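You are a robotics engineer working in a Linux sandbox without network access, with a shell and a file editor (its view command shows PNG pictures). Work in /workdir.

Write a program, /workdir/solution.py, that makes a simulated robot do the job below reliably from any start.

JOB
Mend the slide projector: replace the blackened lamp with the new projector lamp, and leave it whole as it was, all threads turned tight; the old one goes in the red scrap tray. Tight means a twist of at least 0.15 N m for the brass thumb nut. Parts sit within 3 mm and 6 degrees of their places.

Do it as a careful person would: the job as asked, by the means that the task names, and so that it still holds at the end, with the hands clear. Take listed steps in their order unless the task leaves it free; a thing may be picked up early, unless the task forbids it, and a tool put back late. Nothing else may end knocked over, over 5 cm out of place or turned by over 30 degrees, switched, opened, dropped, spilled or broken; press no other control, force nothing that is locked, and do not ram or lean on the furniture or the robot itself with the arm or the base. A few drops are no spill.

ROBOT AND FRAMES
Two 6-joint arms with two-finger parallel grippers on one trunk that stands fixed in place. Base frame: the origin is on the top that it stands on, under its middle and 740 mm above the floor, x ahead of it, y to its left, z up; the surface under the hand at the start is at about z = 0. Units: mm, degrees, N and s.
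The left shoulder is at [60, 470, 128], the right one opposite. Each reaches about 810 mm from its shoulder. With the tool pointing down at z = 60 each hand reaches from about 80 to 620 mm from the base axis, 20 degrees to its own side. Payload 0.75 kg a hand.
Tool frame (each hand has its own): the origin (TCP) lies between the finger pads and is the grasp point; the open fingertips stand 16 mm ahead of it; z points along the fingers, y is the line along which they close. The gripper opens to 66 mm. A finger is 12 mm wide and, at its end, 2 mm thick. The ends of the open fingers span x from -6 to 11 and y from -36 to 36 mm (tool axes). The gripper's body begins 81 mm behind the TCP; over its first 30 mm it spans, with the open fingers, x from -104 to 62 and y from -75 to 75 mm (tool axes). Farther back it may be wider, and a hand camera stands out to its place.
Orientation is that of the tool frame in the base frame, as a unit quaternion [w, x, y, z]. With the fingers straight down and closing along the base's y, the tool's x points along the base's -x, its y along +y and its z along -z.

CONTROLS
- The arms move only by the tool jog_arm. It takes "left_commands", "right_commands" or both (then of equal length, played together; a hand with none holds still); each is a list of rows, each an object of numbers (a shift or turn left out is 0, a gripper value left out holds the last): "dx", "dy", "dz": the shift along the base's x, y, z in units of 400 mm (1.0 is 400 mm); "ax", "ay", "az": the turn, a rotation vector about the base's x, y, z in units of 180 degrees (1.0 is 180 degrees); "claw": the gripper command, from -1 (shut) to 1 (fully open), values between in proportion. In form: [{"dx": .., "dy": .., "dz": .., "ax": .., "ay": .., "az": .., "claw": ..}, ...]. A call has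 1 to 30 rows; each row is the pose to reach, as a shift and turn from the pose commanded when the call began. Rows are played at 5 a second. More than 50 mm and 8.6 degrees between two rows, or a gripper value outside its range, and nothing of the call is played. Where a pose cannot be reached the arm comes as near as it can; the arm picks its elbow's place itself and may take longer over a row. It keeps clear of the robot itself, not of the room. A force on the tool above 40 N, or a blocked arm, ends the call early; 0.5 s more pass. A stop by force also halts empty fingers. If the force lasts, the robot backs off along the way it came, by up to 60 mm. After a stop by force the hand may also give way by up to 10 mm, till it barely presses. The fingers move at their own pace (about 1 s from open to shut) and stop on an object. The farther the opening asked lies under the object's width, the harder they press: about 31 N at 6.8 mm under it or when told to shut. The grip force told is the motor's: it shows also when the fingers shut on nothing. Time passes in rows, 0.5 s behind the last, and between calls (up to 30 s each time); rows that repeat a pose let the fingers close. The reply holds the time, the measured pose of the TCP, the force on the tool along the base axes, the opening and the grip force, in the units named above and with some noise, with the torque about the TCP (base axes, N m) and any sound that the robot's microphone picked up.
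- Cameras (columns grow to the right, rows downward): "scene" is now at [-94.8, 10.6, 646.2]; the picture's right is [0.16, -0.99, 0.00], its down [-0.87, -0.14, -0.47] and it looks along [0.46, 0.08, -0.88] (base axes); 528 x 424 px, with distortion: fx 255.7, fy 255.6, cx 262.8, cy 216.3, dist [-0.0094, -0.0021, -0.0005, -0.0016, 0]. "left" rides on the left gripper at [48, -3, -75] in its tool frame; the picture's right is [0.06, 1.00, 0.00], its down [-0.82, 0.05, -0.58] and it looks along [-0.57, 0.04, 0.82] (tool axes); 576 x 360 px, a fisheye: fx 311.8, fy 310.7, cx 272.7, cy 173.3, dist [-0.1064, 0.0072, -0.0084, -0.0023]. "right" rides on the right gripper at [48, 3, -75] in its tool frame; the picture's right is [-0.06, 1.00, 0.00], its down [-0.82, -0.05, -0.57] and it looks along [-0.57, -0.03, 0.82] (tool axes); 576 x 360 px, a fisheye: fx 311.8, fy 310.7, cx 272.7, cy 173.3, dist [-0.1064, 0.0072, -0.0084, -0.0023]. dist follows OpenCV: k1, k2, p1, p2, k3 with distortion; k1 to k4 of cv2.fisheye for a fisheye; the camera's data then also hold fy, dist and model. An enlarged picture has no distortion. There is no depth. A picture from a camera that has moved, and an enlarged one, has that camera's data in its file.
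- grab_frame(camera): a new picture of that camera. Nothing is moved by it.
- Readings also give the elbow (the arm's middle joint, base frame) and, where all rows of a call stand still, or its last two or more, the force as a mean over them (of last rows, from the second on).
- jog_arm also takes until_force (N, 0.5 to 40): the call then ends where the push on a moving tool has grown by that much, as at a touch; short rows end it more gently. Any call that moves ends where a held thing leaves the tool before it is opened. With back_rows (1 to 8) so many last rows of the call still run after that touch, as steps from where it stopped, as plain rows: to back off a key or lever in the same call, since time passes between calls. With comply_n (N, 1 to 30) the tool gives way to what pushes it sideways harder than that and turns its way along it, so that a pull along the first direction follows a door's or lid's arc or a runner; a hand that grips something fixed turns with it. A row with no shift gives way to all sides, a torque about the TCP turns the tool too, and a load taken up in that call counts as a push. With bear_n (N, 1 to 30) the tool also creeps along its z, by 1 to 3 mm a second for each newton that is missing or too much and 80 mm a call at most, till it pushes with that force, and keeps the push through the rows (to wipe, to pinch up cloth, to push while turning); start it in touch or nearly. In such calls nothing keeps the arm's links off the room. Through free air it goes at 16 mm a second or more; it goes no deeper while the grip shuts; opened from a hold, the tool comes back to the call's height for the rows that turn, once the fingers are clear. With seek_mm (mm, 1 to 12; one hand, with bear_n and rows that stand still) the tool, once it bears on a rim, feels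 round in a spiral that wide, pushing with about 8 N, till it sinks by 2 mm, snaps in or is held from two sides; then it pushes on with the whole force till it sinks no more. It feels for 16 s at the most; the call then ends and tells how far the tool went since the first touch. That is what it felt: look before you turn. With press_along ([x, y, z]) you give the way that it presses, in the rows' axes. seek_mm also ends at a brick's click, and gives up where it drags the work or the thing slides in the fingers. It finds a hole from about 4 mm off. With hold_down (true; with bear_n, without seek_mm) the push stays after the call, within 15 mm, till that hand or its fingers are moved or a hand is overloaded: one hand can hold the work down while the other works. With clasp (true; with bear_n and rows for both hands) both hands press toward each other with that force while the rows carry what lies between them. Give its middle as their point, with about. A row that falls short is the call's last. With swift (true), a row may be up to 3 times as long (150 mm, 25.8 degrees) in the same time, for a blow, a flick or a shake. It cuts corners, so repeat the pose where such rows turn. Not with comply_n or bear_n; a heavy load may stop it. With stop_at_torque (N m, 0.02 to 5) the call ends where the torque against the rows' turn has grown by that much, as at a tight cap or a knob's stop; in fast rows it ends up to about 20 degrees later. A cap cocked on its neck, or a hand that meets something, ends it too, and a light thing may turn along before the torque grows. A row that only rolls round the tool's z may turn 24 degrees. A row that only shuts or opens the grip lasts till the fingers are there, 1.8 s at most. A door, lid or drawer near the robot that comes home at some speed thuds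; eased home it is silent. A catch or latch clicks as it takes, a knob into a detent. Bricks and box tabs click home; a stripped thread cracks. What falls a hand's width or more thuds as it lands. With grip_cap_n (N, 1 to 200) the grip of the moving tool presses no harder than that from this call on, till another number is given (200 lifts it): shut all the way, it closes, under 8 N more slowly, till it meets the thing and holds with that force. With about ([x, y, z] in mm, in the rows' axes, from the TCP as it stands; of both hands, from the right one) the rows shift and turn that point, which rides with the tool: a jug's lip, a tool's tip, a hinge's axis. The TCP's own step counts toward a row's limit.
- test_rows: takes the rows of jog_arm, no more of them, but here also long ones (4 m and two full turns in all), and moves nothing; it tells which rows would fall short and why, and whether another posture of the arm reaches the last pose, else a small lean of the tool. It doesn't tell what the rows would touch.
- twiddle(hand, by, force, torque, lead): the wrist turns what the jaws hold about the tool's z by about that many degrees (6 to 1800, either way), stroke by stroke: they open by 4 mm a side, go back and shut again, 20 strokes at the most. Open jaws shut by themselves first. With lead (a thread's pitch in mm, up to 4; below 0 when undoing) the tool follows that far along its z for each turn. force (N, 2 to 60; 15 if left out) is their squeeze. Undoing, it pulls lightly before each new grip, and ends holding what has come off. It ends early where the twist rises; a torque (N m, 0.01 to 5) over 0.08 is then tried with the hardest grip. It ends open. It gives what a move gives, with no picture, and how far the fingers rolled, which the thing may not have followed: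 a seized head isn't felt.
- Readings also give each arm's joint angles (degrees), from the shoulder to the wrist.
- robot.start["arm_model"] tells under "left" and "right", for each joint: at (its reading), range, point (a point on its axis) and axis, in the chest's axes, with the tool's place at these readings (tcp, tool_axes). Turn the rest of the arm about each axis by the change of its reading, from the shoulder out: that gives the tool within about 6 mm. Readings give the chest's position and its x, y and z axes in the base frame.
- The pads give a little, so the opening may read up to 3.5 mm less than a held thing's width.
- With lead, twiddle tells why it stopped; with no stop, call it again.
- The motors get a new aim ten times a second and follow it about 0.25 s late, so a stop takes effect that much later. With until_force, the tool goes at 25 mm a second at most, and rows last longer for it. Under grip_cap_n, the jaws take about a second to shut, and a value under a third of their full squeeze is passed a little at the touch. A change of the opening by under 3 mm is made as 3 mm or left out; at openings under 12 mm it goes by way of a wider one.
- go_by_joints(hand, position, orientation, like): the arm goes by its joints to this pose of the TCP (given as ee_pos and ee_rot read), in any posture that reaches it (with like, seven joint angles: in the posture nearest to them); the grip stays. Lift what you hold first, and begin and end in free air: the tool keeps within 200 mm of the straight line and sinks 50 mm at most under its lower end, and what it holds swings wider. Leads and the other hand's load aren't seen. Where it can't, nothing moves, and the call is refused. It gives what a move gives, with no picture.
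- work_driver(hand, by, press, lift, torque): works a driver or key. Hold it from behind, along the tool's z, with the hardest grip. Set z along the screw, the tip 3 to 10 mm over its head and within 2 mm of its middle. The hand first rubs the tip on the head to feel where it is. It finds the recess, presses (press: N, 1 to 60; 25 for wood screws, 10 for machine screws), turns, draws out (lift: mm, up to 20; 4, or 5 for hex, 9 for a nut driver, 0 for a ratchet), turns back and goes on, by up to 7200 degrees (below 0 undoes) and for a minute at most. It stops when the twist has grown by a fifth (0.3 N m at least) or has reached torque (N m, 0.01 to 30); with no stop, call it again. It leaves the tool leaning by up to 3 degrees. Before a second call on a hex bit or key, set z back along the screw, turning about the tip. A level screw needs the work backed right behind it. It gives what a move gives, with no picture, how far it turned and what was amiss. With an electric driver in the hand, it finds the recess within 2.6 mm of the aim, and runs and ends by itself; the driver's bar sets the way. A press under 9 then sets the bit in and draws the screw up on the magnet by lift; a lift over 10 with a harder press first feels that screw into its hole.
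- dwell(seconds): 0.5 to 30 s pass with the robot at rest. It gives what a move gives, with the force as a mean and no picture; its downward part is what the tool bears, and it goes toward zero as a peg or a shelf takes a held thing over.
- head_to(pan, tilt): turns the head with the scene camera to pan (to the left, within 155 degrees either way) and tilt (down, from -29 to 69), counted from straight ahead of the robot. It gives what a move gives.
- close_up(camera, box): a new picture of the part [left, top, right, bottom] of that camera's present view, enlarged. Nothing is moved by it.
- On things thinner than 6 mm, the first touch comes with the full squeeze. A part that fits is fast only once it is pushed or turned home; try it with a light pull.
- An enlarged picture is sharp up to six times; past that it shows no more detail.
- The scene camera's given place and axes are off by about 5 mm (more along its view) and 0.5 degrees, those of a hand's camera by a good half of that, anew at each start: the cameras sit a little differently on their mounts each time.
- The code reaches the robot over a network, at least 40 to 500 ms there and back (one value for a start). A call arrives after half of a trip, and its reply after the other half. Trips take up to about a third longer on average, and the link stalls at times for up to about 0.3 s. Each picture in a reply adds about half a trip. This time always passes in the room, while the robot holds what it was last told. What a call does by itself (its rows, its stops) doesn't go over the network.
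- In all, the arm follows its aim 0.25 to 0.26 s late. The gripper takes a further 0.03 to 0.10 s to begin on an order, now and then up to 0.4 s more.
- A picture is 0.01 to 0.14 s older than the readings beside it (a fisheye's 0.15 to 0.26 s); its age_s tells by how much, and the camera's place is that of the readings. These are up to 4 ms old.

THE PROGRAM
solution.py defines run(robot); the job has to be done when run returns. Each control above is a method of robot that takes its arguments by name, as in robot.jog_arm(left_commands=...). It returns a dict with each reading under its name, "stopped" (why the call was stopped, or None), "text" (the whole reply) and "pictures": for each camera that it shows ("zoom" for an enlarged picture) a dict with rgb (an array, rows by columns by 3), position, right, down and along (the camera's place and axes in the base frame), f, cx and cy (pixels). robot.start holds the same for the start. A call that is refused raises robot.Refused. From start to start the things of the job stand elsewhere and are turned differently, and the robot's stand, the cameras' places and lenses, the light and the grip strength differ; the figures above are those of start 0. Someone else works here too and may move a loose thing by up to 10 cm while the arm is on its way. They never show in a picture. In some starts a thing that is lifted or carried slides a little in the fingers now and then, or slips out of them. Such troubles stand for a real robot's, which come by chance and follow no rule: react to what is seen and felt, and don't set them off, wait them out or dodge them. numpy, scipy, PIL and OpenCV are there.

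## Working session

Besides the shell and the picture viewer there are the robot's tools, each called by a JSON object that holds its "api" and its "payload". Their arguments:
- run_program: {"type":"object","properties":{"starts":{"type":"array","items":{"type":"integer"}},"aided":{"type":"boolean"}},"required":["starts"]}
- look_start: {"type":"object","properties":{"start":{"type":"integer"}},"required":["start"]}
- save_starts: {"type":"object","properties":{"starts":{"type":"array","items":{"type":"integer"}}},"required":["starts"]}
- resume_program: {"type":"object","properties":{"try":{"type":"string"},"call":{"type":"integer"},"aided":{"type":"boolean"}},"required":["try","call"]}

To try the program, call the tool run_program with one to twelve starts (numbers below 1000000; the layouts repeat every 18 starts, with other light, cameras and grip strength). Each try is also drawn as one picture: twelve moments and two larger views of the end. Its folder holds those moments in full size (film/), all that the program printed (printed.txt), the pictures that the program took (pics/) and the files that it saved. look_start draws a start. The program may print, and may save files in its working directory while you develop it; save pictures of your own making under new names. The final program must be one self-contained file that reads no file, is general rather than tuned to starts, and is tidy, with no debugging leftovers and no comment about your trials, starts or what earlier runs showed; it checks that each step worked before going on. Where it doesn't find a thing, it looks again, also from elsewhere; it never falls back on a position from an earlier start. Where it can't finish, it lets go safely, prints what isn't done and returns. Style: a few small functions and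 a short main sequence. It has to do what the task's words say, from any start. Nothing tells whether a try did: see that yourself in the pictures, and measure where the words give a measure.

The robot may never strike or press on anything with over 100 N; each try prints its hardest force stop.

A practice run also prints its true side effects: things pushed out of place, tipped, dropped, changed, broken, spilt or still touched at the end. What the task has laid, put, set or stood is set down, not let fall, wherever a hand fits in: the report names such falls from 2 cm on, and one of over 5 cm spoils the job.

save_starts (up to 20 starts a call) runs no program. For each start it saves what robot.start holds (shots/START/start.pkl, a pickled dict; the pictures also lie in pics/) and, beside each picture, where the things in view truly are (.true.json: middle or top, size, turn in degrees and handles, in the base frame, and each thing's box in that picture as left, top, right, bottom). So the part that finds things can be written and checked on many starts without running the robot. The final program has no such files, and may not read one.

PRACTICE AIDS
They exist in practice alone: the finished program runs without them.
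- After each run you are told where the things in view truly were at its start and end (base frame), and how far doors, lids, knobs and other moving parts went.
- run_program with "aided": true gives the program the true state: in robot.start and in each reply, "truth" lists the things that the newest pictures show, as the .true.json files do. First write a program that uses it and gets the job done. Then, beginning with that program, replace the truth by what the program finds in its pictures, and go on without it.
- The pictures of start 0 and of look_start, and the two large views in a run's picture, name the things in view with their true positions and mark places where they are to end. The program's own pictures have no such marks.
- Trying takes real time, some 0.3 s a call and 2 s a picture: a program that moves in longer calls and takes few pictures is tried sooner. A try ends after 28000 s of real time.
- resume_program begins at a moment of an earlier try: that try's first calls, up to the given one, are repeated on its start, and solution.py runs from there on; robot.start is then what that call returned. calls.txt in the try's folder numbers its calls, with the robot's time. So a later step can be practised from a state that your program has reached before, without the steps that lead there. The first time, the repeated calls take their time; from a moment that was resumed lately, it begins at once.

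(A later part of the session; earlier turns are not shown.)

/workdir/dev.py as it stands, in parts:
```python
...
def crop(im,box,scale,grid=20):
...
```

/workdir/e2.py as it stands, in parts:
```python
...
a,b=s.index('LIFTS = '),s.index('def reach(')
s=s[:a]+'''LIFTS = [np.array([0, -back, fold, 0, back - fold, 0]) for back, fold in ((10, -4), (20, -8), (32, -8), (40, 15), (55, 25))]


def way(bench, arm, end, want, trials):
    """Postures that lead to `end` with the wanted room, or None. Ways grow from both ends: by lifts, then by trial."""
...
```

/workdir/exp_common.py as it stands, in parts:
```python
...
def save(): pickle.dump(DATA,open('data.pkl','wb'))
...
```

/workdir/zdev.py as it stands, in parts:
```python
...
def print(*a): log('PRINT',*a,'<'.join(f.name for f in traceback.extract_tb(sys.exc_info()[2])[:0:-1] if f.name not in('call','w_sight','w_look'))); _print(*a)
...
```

View /workdir/pics/a.png

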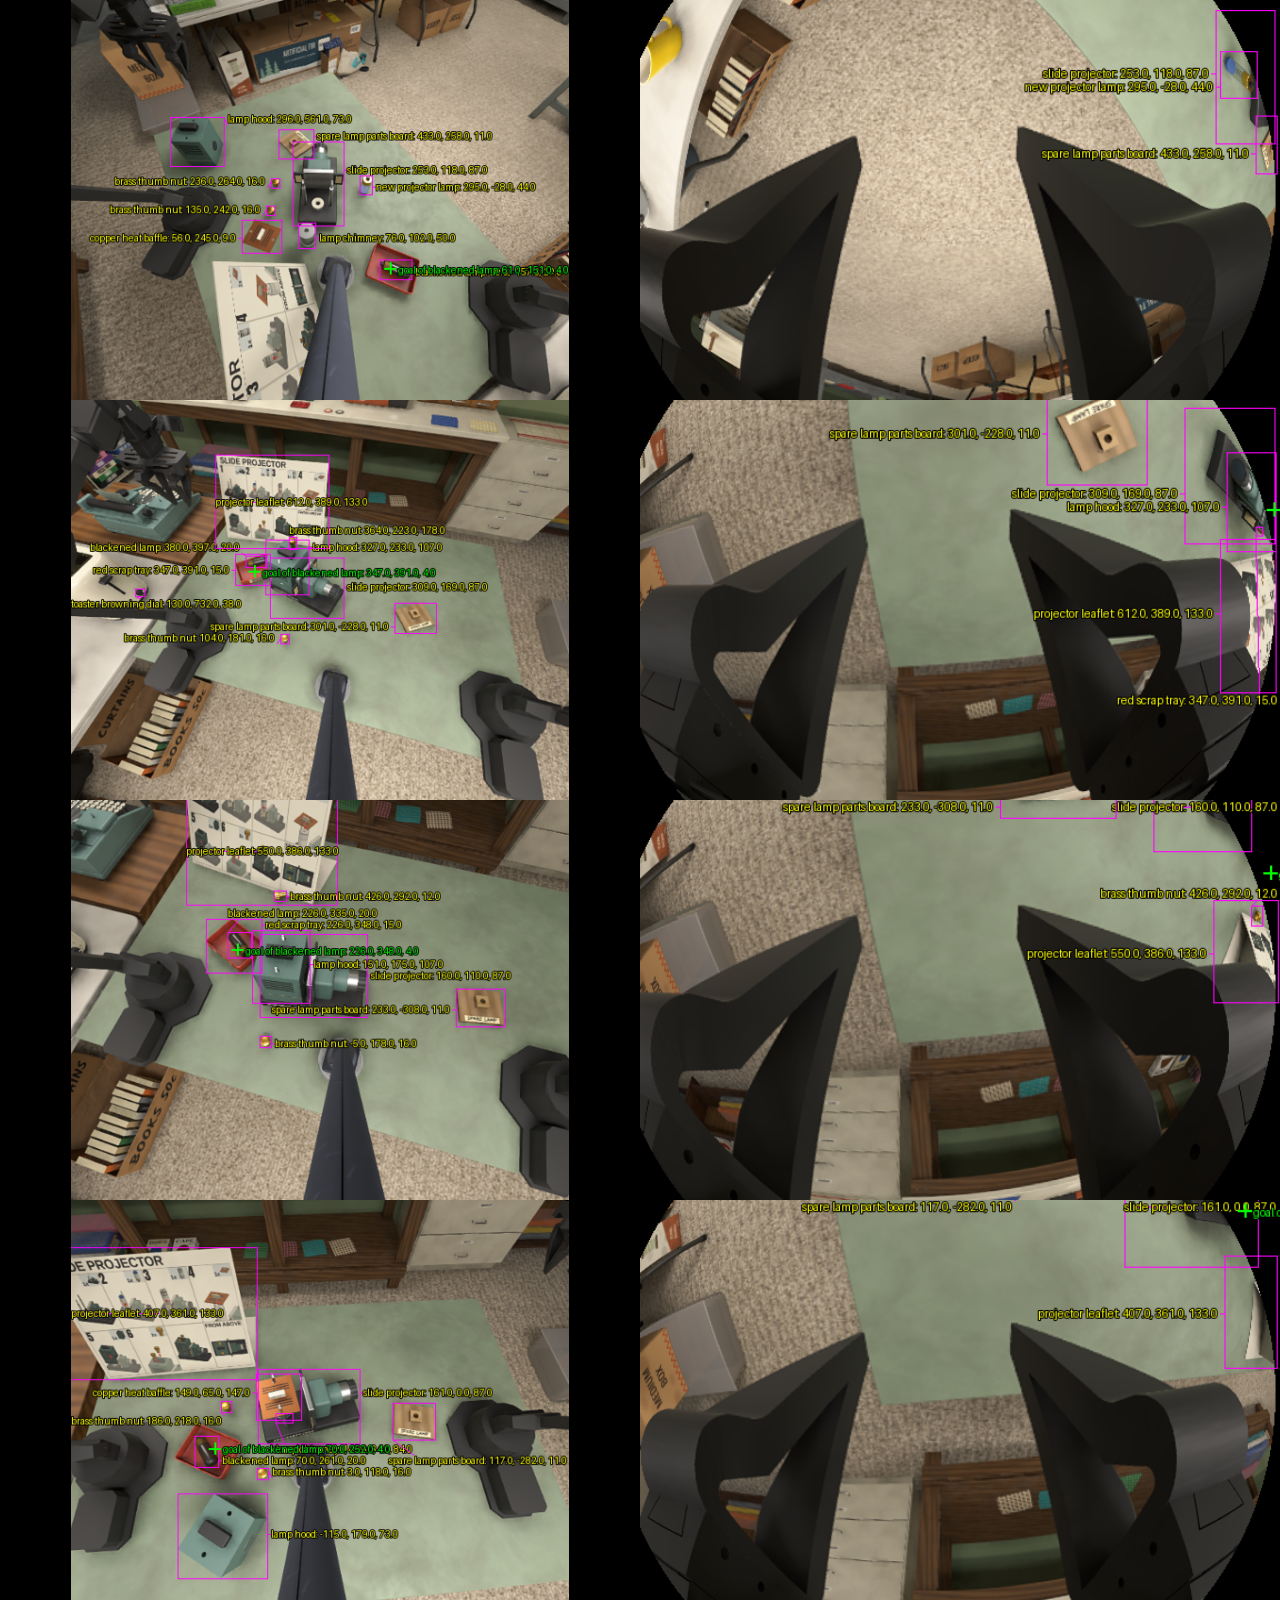

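```bash
cd /workdir && cat > mont.py <<'E'
"""mont.py RUN first last out [width] : the pictures taken in calls first..last, labelled by call"""
import sys,glob,os
from PIL import Image, ImageDraw
run=sys.argv[1]; lo,hi=int(sys.argv[2]),int(sys.argv[3])
fs=sorted(glob.glob(f'runs/{run}/pics/*.png'),key=lambda f:int(os.path.basename(f).split('_')[0]))
fs=[f for f in fs if not os.path.basename(f).startswith('000')]
cs=[l.split() for l in open(f'runs/{run}/calls.txt') if 'close_up' in l or 'grab_frame' in l]
sel=[(f,c) for f,c in zip(fs,cs) if lo<=int(c[0])<=hi]
W=int(sys.argv[5]) if len(sys.argv)>5 else 260; H=W; n=len(sel); c=1560//W; r=(n+c-1)//c
im=Image.new('RGB',(W*min(c,n),H*r))
for i,(f,k) in enumerate(sel):
    p=Image.open(f).convert('RGB'); p.thumbnail((W,H))
    ImageDraw.Draw(p).text((3,3),f'c{k[0]} {k[1]}s '+os.path.basename(f)[:-4],fill=(255,255,0))
    im.paste(p,(W*(i%c),H*(i//c)))
im.save(sys.argv[4])
print(n,len(fs),len(cs))
E
cat > cl.sh <<'E'
#!/bin/bash
awk -v a=$2 -v b=$3 '$1>=a && $1<=b {printf "%s %s %s;", $1,$2,substr($4,1,3)}' /workdir/runs/$1/calls.txt; echo
E
chmod +x cl.sh; python3 mont.py 049_start500015 275 346 pics/a.png; ./cl.sh 049_start500015 280 340
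```

```text
26 307 307
280 355.7 go_;281 355.7 clo;282 357.2 jog;283 358.1 jog;284 359.1 jog;285 360.3 jog;286 361.6 jog;287 362.6 jog;288 363.6 jog;289 364.3 jog;290 365.1 jog;291 366.1 jog;292 367.6 jog;293 368.9 go_;294 369.0 clo;295 369.1 clo;296 371.8 go_;297 372.9 go_;298 373.7 jog;299 375.4 go_;300 375.4 clo;301 376.3 jog;302 377.4 jog;303 377.5 clo;304 378.4 jog;305 379.2 jog;306 380.2 jog;307 381.1 jog;308 381.9 jog;309 382.7 jog;310 383.6 jog;311 384.7 jog;312 385.5 jog;313 386.8 jog;314 388.0 jog;315 388.1 clo;316 388.2 clo;317 390.9 go_;318 393.0 go_;319 394.1 go_;320 394.1 clo;321 394.3 clo;322 397.4 jog;323 400.8 jog;324 402.4 jog;325 403.1 jog;326 404.1 jog;327 405.6 jog;328 405.7 clo;329 407.4 clo;330 409.2 gra;331 409.4 clo;332 411.1 clo;333 412.8 clo;334 418.3 go_;335 418.4 gra;336 418.5 gra;337 419.7 go_;338 421.6 go_;339 421.7 gra;340 421.8 clo;
```

View /workdir/pics/a.png

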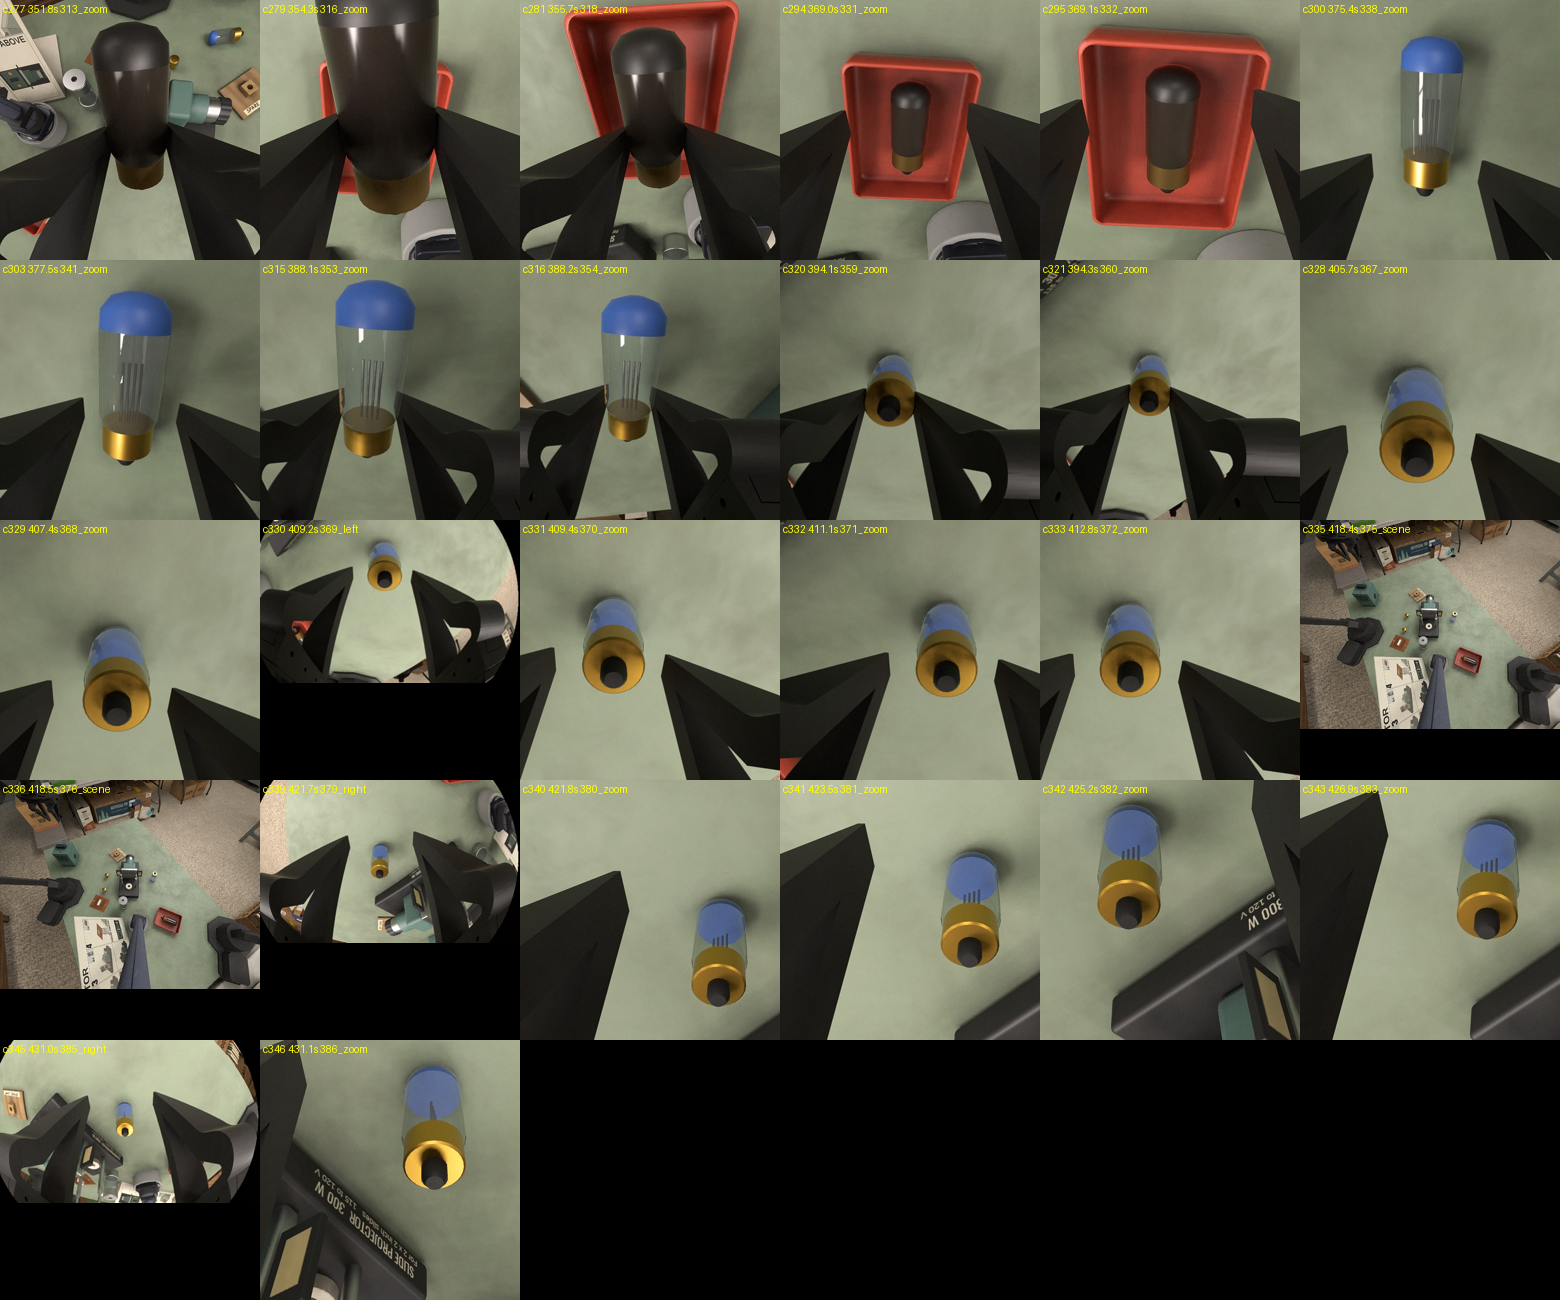

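```bash
cd /workdir && python3 mont.py 049_start500019 480 580 pics/a.png; ./cl.sh 049_start500019 488 582
```

```text
18 138 138
488 663.2 jog;489 664.2 jog;490 665.2 jog;491 666.3 jog;492 668.0 jog;493 668.3 clo;494 669.5 jog;495 670.7 go_;496 674.5 go_;497 674.7 clo;498 675.9 jog;499 677.3 jog;500 677.5 clo;501 678.6 jog;502 679.6 jog;503 680.8 jog;504 681.9 jog;505 682.9 jog;506 684.4 jog;507 685.3 jog;508 687.6 jog;509 689.0 jog;510 689.2 clo;511 690.7 go_;512 692.3 go_;513 693.5 go_;514 693.7 clo;515 694.8 jog;516 695.0 clo;517 696.2 jog;518 697.1 jog;519 698.2 jog;520 699.4 jog;521 701.1 jog;522 703.2 jog;523 705.5 jog;524 709.3 jog;525 713.2 jog;526 714.1 jog;527 720.3 jog;528 724.2 jog;529 725.1 jog;530 726.1 jog;531 732.9 jog;532 736.8 jog;533 737.8 jog;534 744.8 jog;535 748.8 jog;536 749.7 jog;537 750.6 jog;538 756.7 jog;539 760.6 jog;540 761.6 jog;541 768.1 jog;542 772.1 jog;543 773.0 jog;544 774.0 jog;545 774.9 jog;546 779.4 jog;547 783.4 jog;548 784.3 jog;549 785.3 jog;550 786.3 jog;551 791.2 jog;552 792.5 jog;553 794.1 jog;554 795.5 go_;555 796.6 jog;556 798.6 jog;557 800.6 go_;558 800.9 clo;559 801.3 clo;560 803.3 clo;561 803.7 clo;562 805.6 gra;563 806.0 gra;564 808.0 go_;565 808.3 gra;566 808.7 clo;567 813.0 jog;568 814.3 go_;569 815.4 jog;570 817.1 jog;571 819.0 go_;572 819.2 gra;573 819.7 clo;574 822.1 jog;575 824.3 go_;576 825.5 go_;577 825.7 clo;578 826.9 gra;579 828.3 go_;580 830.4 go_;581 830.7 gra;582 831.1 gra;
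```

View /workdir/pics/a.png

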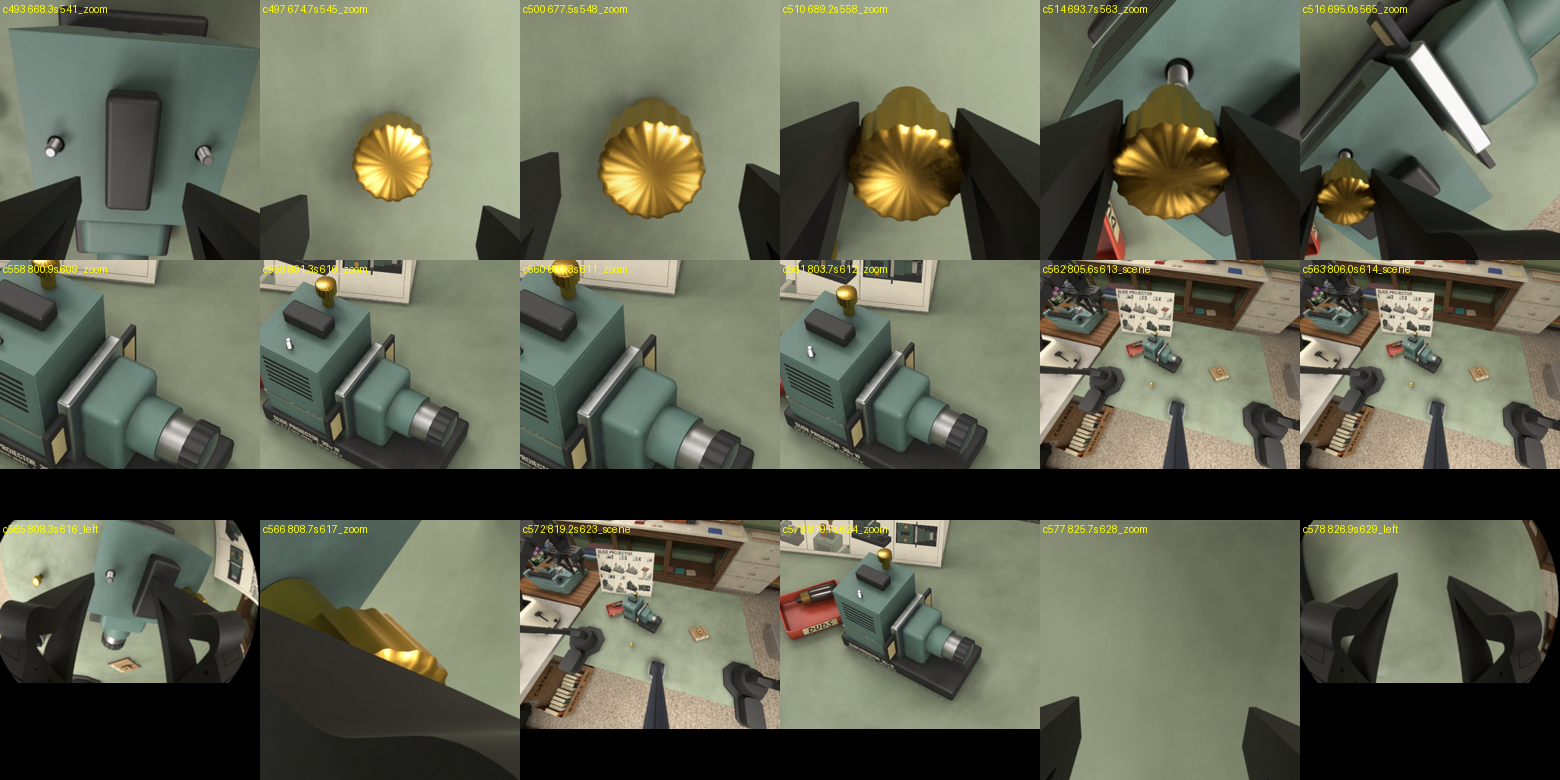

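```bash
cd /workdir && ls runs/049_start500019/film; python3 - <<'E'
from PIL import Image, ImageDraw
import glob,os
fs=sorted(glob.glob('runs/049_start500019/film/*.png'))
fs=[fs[0]]+fs[5:]+['runs/049_start500019/pics/613_scene.png','runs/049_start500019/pics/623_scene.png']
W=Image.new('RGB',(1500,560))
for i,f in enumerate(fs):
    im=Image.open(f).convert('RGB'); s=im.width/528
    c=im.crop([int(v*s) for v in (130,100,330,286)]).resize((300,280)); ImageDraw.Draw(c).text((3,3),os.path.basename(f),fill=(255,255,0)); W.paste(c,(300*(i%5),280*(i//5)))
W.save('pics/a.png')
E
```

```text
00_0s.png
01_44s.png
02_73s.png
03_135s.png
04_212s.png
05_296s.png
06_454s.png
07_592s.png
08_733s.png
09_819s.png
10_876s.png
11_955s.png
```

View /workdir/pics/a.png

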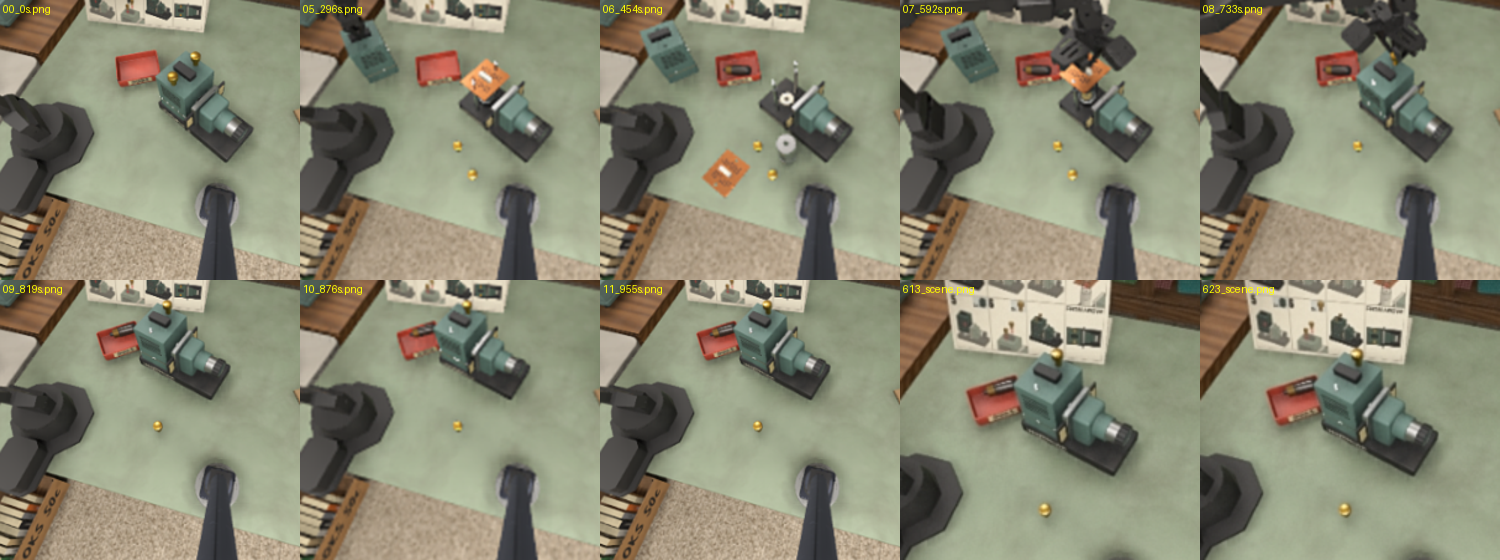

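```bash
cd /workdir && cat > probe.py <<'E'
def run(robot):
    s = robot.start
    print({k: v for k, v in s.items() if k.startswith('left_') or k in ('stopped', 'time_s')})
    robot.grab_frame(camera='left')
    robot.close_up(camera='scene', box=[150, 70, 290, 210])
E
cp probe.py solution.py
```

```text
(no output)
```

{"api": "resume_program", "payload": {"try": "049_start500019", "call": 550, "aided": true}}

```text
start 500019: the program ran to its end; ended at 787 s after 2 calls; force stops 0; side effects: none; picture: runs/050_start500019/film.png
truly, at the start (base frame, mm): slide projector middle [219.0, 84.0, 87.0], turned -117.0 degrees; lamp hood middle [249.0, 143.0, 107.0], turned -117.0 degrees; new projector lamp middle [268.0, -227.0, 24.0], turned -141.0 degrees; brass thumb nut middle [215.0, 160.0, 178.0], turned -117.0 degrees; brass thumb nut middle [283.0, 126.0, 178.0], turned -117.0 degrees; scrap top [332.0, 326.0, 4.0], turned -62.0 degrees; red scrap tray middle [332.0, 326.0, 15.0], turned -62.0 degrees; spare lamp parts board middle [301.0, -228.0, 11.0], turned -59.0 degrees; projector leaflet middle [612.0, 389.0, 133.0], turned -83.0 degrees
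truly, at the end (base frame, mm): slide projector middle [219.0, 84.0, 87.0], turned -117.0 degrees; lamp hood middle [249.0, 143.0, 107.0], turned -117.0 degrees; brass thumb nut middle [104.0, 181.0, 16.0], turned -62.0 degrees; brass thumb nut middle [283.0, 126.0, 178.0], turned -79.0 degrees; blackened lamp middle [321.0, 324.0, 20.0], turned 14.0 degrees; scrap top [332.0, 327.0, 4.0], turned -62.0 degrees; red scrap tray middle [332.0, 327.0, 15.0], turned -62.0 degrees; spare lamp parts board middle [301.0, -228.0, 11.0], turned -59.0 degrees; projector leaflet middle [612.0, 389.0, 133.0], turned -83.0 degrees
truly, parts that move: toaster browning dial turns from 0 (shut) to 250 (open) degrees: 100 at the start, 100 to 100 on the way, 100 at the end; toaster cancel button slides from 0 (shut) to 2 (open) mm: -0 at the start, -0 to -0 on the way, -0 at the end
{'stopped': None, 'time_s': 786.3, 'left_ee_pos': [281.2, 120.8, 190.0], 'left_ee_rot': [-0.017, 0.771, -0.637, 0.013], 'left_force': [-3.1, 5.2, -2.3], 'left_ft_torque': [-0.08, -0.02, 0.05], 'left_gripper_width': 33.0, 'left_finger_force': 0.0, 'left_joint angles': [58.8, 10.1, 0.0, 84.3, -2.4, 84.7, 159.9], 'left_elbow': [117.9, 375.1, 413.2]}
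```

{"api": "resume_program", "payload": {"try": "049_start500019", "call": 553, "aided": true}}

```text
start 500019: the program ran to its end; ended at 795 s after 2 calls; force stops 0; side effects: pj hood is still touched; pj nut1 is still touched; picture: runs/051_start500019/film.png
truly, at the start (base frame, mm): slide projector middle [219.0, 84.0, 87.0], turned -117.0 degrees; lamp hood middle [249.0, 143.0, 107.0], turned -117.0 degrees; new projector lamp middle [268.0, -227.0, 24.0], turned -141.0 degrees; brass thumb nut middle [215.0, 160.0, 178.0], turned -117.0 degrees; brass thumb nut middle [283.0, 126.0, 178.0], turned -117.0 degrees; scrap top [332.0, 326.0, 4.0], turned -62.0 degrees; red scrap tray middle [332.0, 326.0, 15.0], turned -62.0 degrees; spare lamp parts board middle [301.0, -228.0, 11.0], turned -59.0 degrees; projector leaflet middle [612.0, 389.0, 133.0], turned -83.0 degrees
truly, at the end (base frame, mm): slide projector middle [224.0, 80.0, 99.0], turned -113.0 degrees; copper heat baffle middle [251.0, 135.0, 164.0], turned -114.0 degrees; lamp hood middle [250.0, 138.0, 124.0], turned -114.0 degrees; brass thumb nut middle [104.0, 181.0, 16.0], turned -62.0 degrees; brass thumb nut middle [285.0, 117.0, 194.0], turned -101.0 degrees; blackened lamp middle [321.0, 324.0, 20.0], turned 14.0 degrees; scrap top [332.0, 327.0, 4.0], turned -62.0 degrees; red scrap tray middle [332.0, 327.0, 15.0], turned -62.0 degrees; spare lamp parts board middle [301.0, -228.0, 11.0], turned -59.0 degrees; projector leaflet middle [612.0, 389.0, 133.0], turned -83.0 degrees
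{'stopped': None, 'time_s': 794.1, 'left_ee_pos': [276.4, 126.0, 206.1], 'left_ee_rot': [-0.006, 0.335, 0.941, 0.042], 'left_force': [-8.0, 9.5, -28.2], 'left_ft_torque': [0.26, -0.9, -0.43], 'left_gripper_width': 30.7, 'left_finger_force': 1.7, 'left_joint angles': [59.5, 11.7, 0.0, 79.2, -3.2, 92.8, 20.1], 'left_elbow': [120.9, 367.1, 410.2]}
```

```bash
cd /workdir && cp final_048.py solution.py && python3 - <<'E'
from PIL import Image, ImageDraw
import glob,os
fs=[f for r in ('050','051') for f in sorted(glob.glob(f'runs/{r}_start500019/pics/*.png')) if not os.path.basename(f).startswith('000')]
print(fs)
fs=fs[-4:] if len(fs)<=4 else [f for r in ('050','051') for f in sorted(glob.glob(f'runs/{r}_start500019/pics/*.png'))[-2:]]
W=Image.new('RGB',(1160,860))
for i,f in enumerate(fs):
    im=Image.open(f).convert('RGB'); ImageDraw.Draw(im).text((3,3),f,fill=(255,255,0)); W.paste(im,(580*(i%2),430*(i//2)))
W.save('pics/a.png')
E
```

```text
['runs/050_start500019/pics/603_left.png', 'runs/050_start500019/pics/604_zoom.png', 'runs/051_start500019/pics/607_left.png', 'runs/051_start500019/pics/608_zoom.png']
```

View /workdir/pics/a.png

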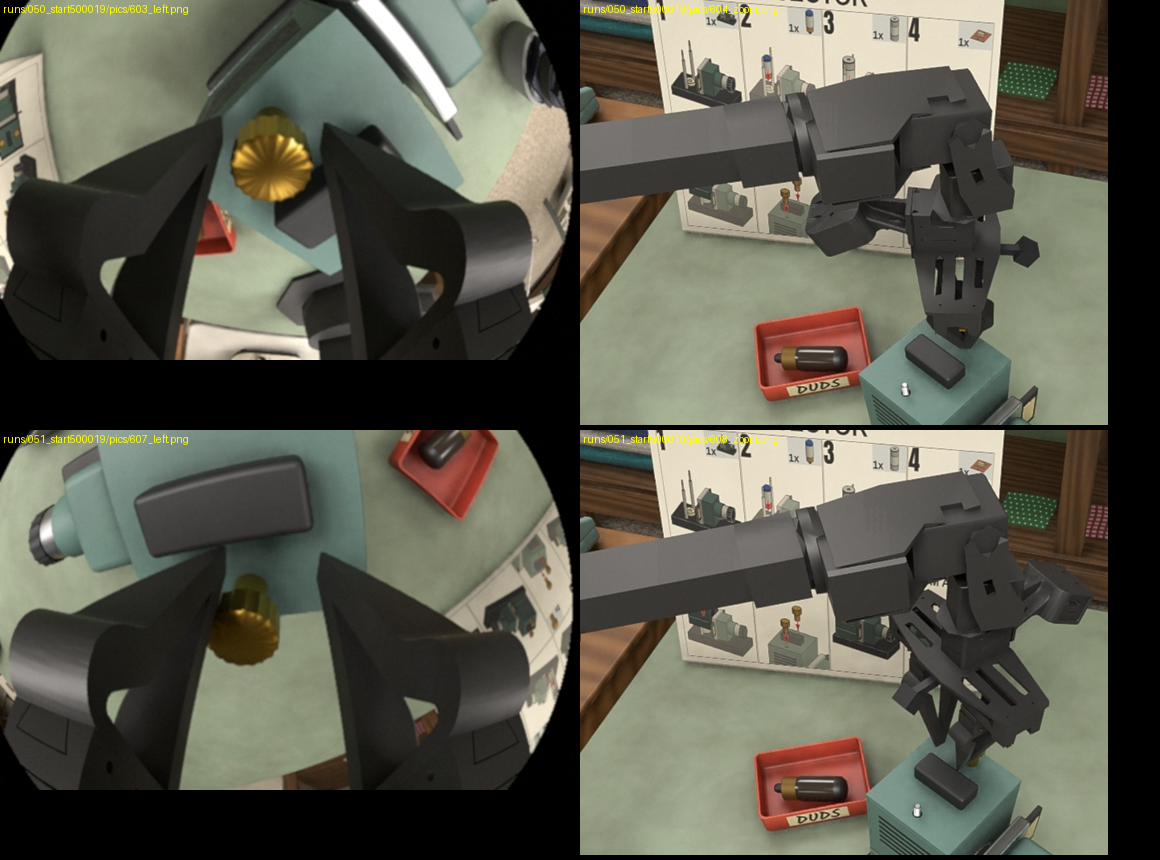

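```bash
cd /workdir && python3 mont.py 049_start500021 335 364 pics/a.png 195;  python3 mont.py 049_start500021 515 545 pics/b.png 195; python3 mont.py 049_start600015 478 538 pics/c.png 195; python3 - <<'E'
from PIL import Image
ims=[Image.open(f'/workdir/pics/{k}.png') for k in 'abc']
W=Image.new('RGB',(1560,sum(i.height+8 for i in ims)),(255,255,255)); y=0
for i in ims: W.paste(i,(0,y)); y+=i.height+8
W.save('/workdir/pics/a.png')
E
./cl.sh 049_start500021 345 362; ./cl.sh 049_start500021 524 540; ./cl.sh 049_start600015 486 502
```

```text
11 149 149
10 149 149
11 94 94
345 476.3 jog;346 477.1 jog;347 477.9 jog;348 479.4 jog;349 480.2 jog;350 481.9 jog;351 483.2 jog;352 483.5 clo;353 483.7 clo;354 485.6 go_;355 486.7 jog;356 488.1 jog;357 490.9 go_;358 491.1 gra;359 491.5 clo;360 492.8 clo;361 494.1 clo;362 497.0 gra;
524 685.6 jog;525 686.5 jog;526 688.4 jog;527 689.2 jog;528 690.5 jog;529 690.6 clo;530 692.5 go_;531 693.8 jog;532 695.2 jog;533 698.2 go_;534 698.3 clo;535 698.6 clo;536 698.8 gra;537 699.2 clo;538 704.6 go_;539 704.8 clo;540 706.3 go_;
486 592.0 jog;487 593.2 jog;488 594.0 jog;489 596.2 jog;490 597.0 jog;491 598.1 jog;492 598.2 clo;493 598.4 clo;494 600.6 go_;495 601.8 jog;496 603.2 jog;497 605.4 go_;498 607.5 go_;499 607.6 gra;500 607.8 clo;501 608.9 jog;502 611.1 go_;
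```

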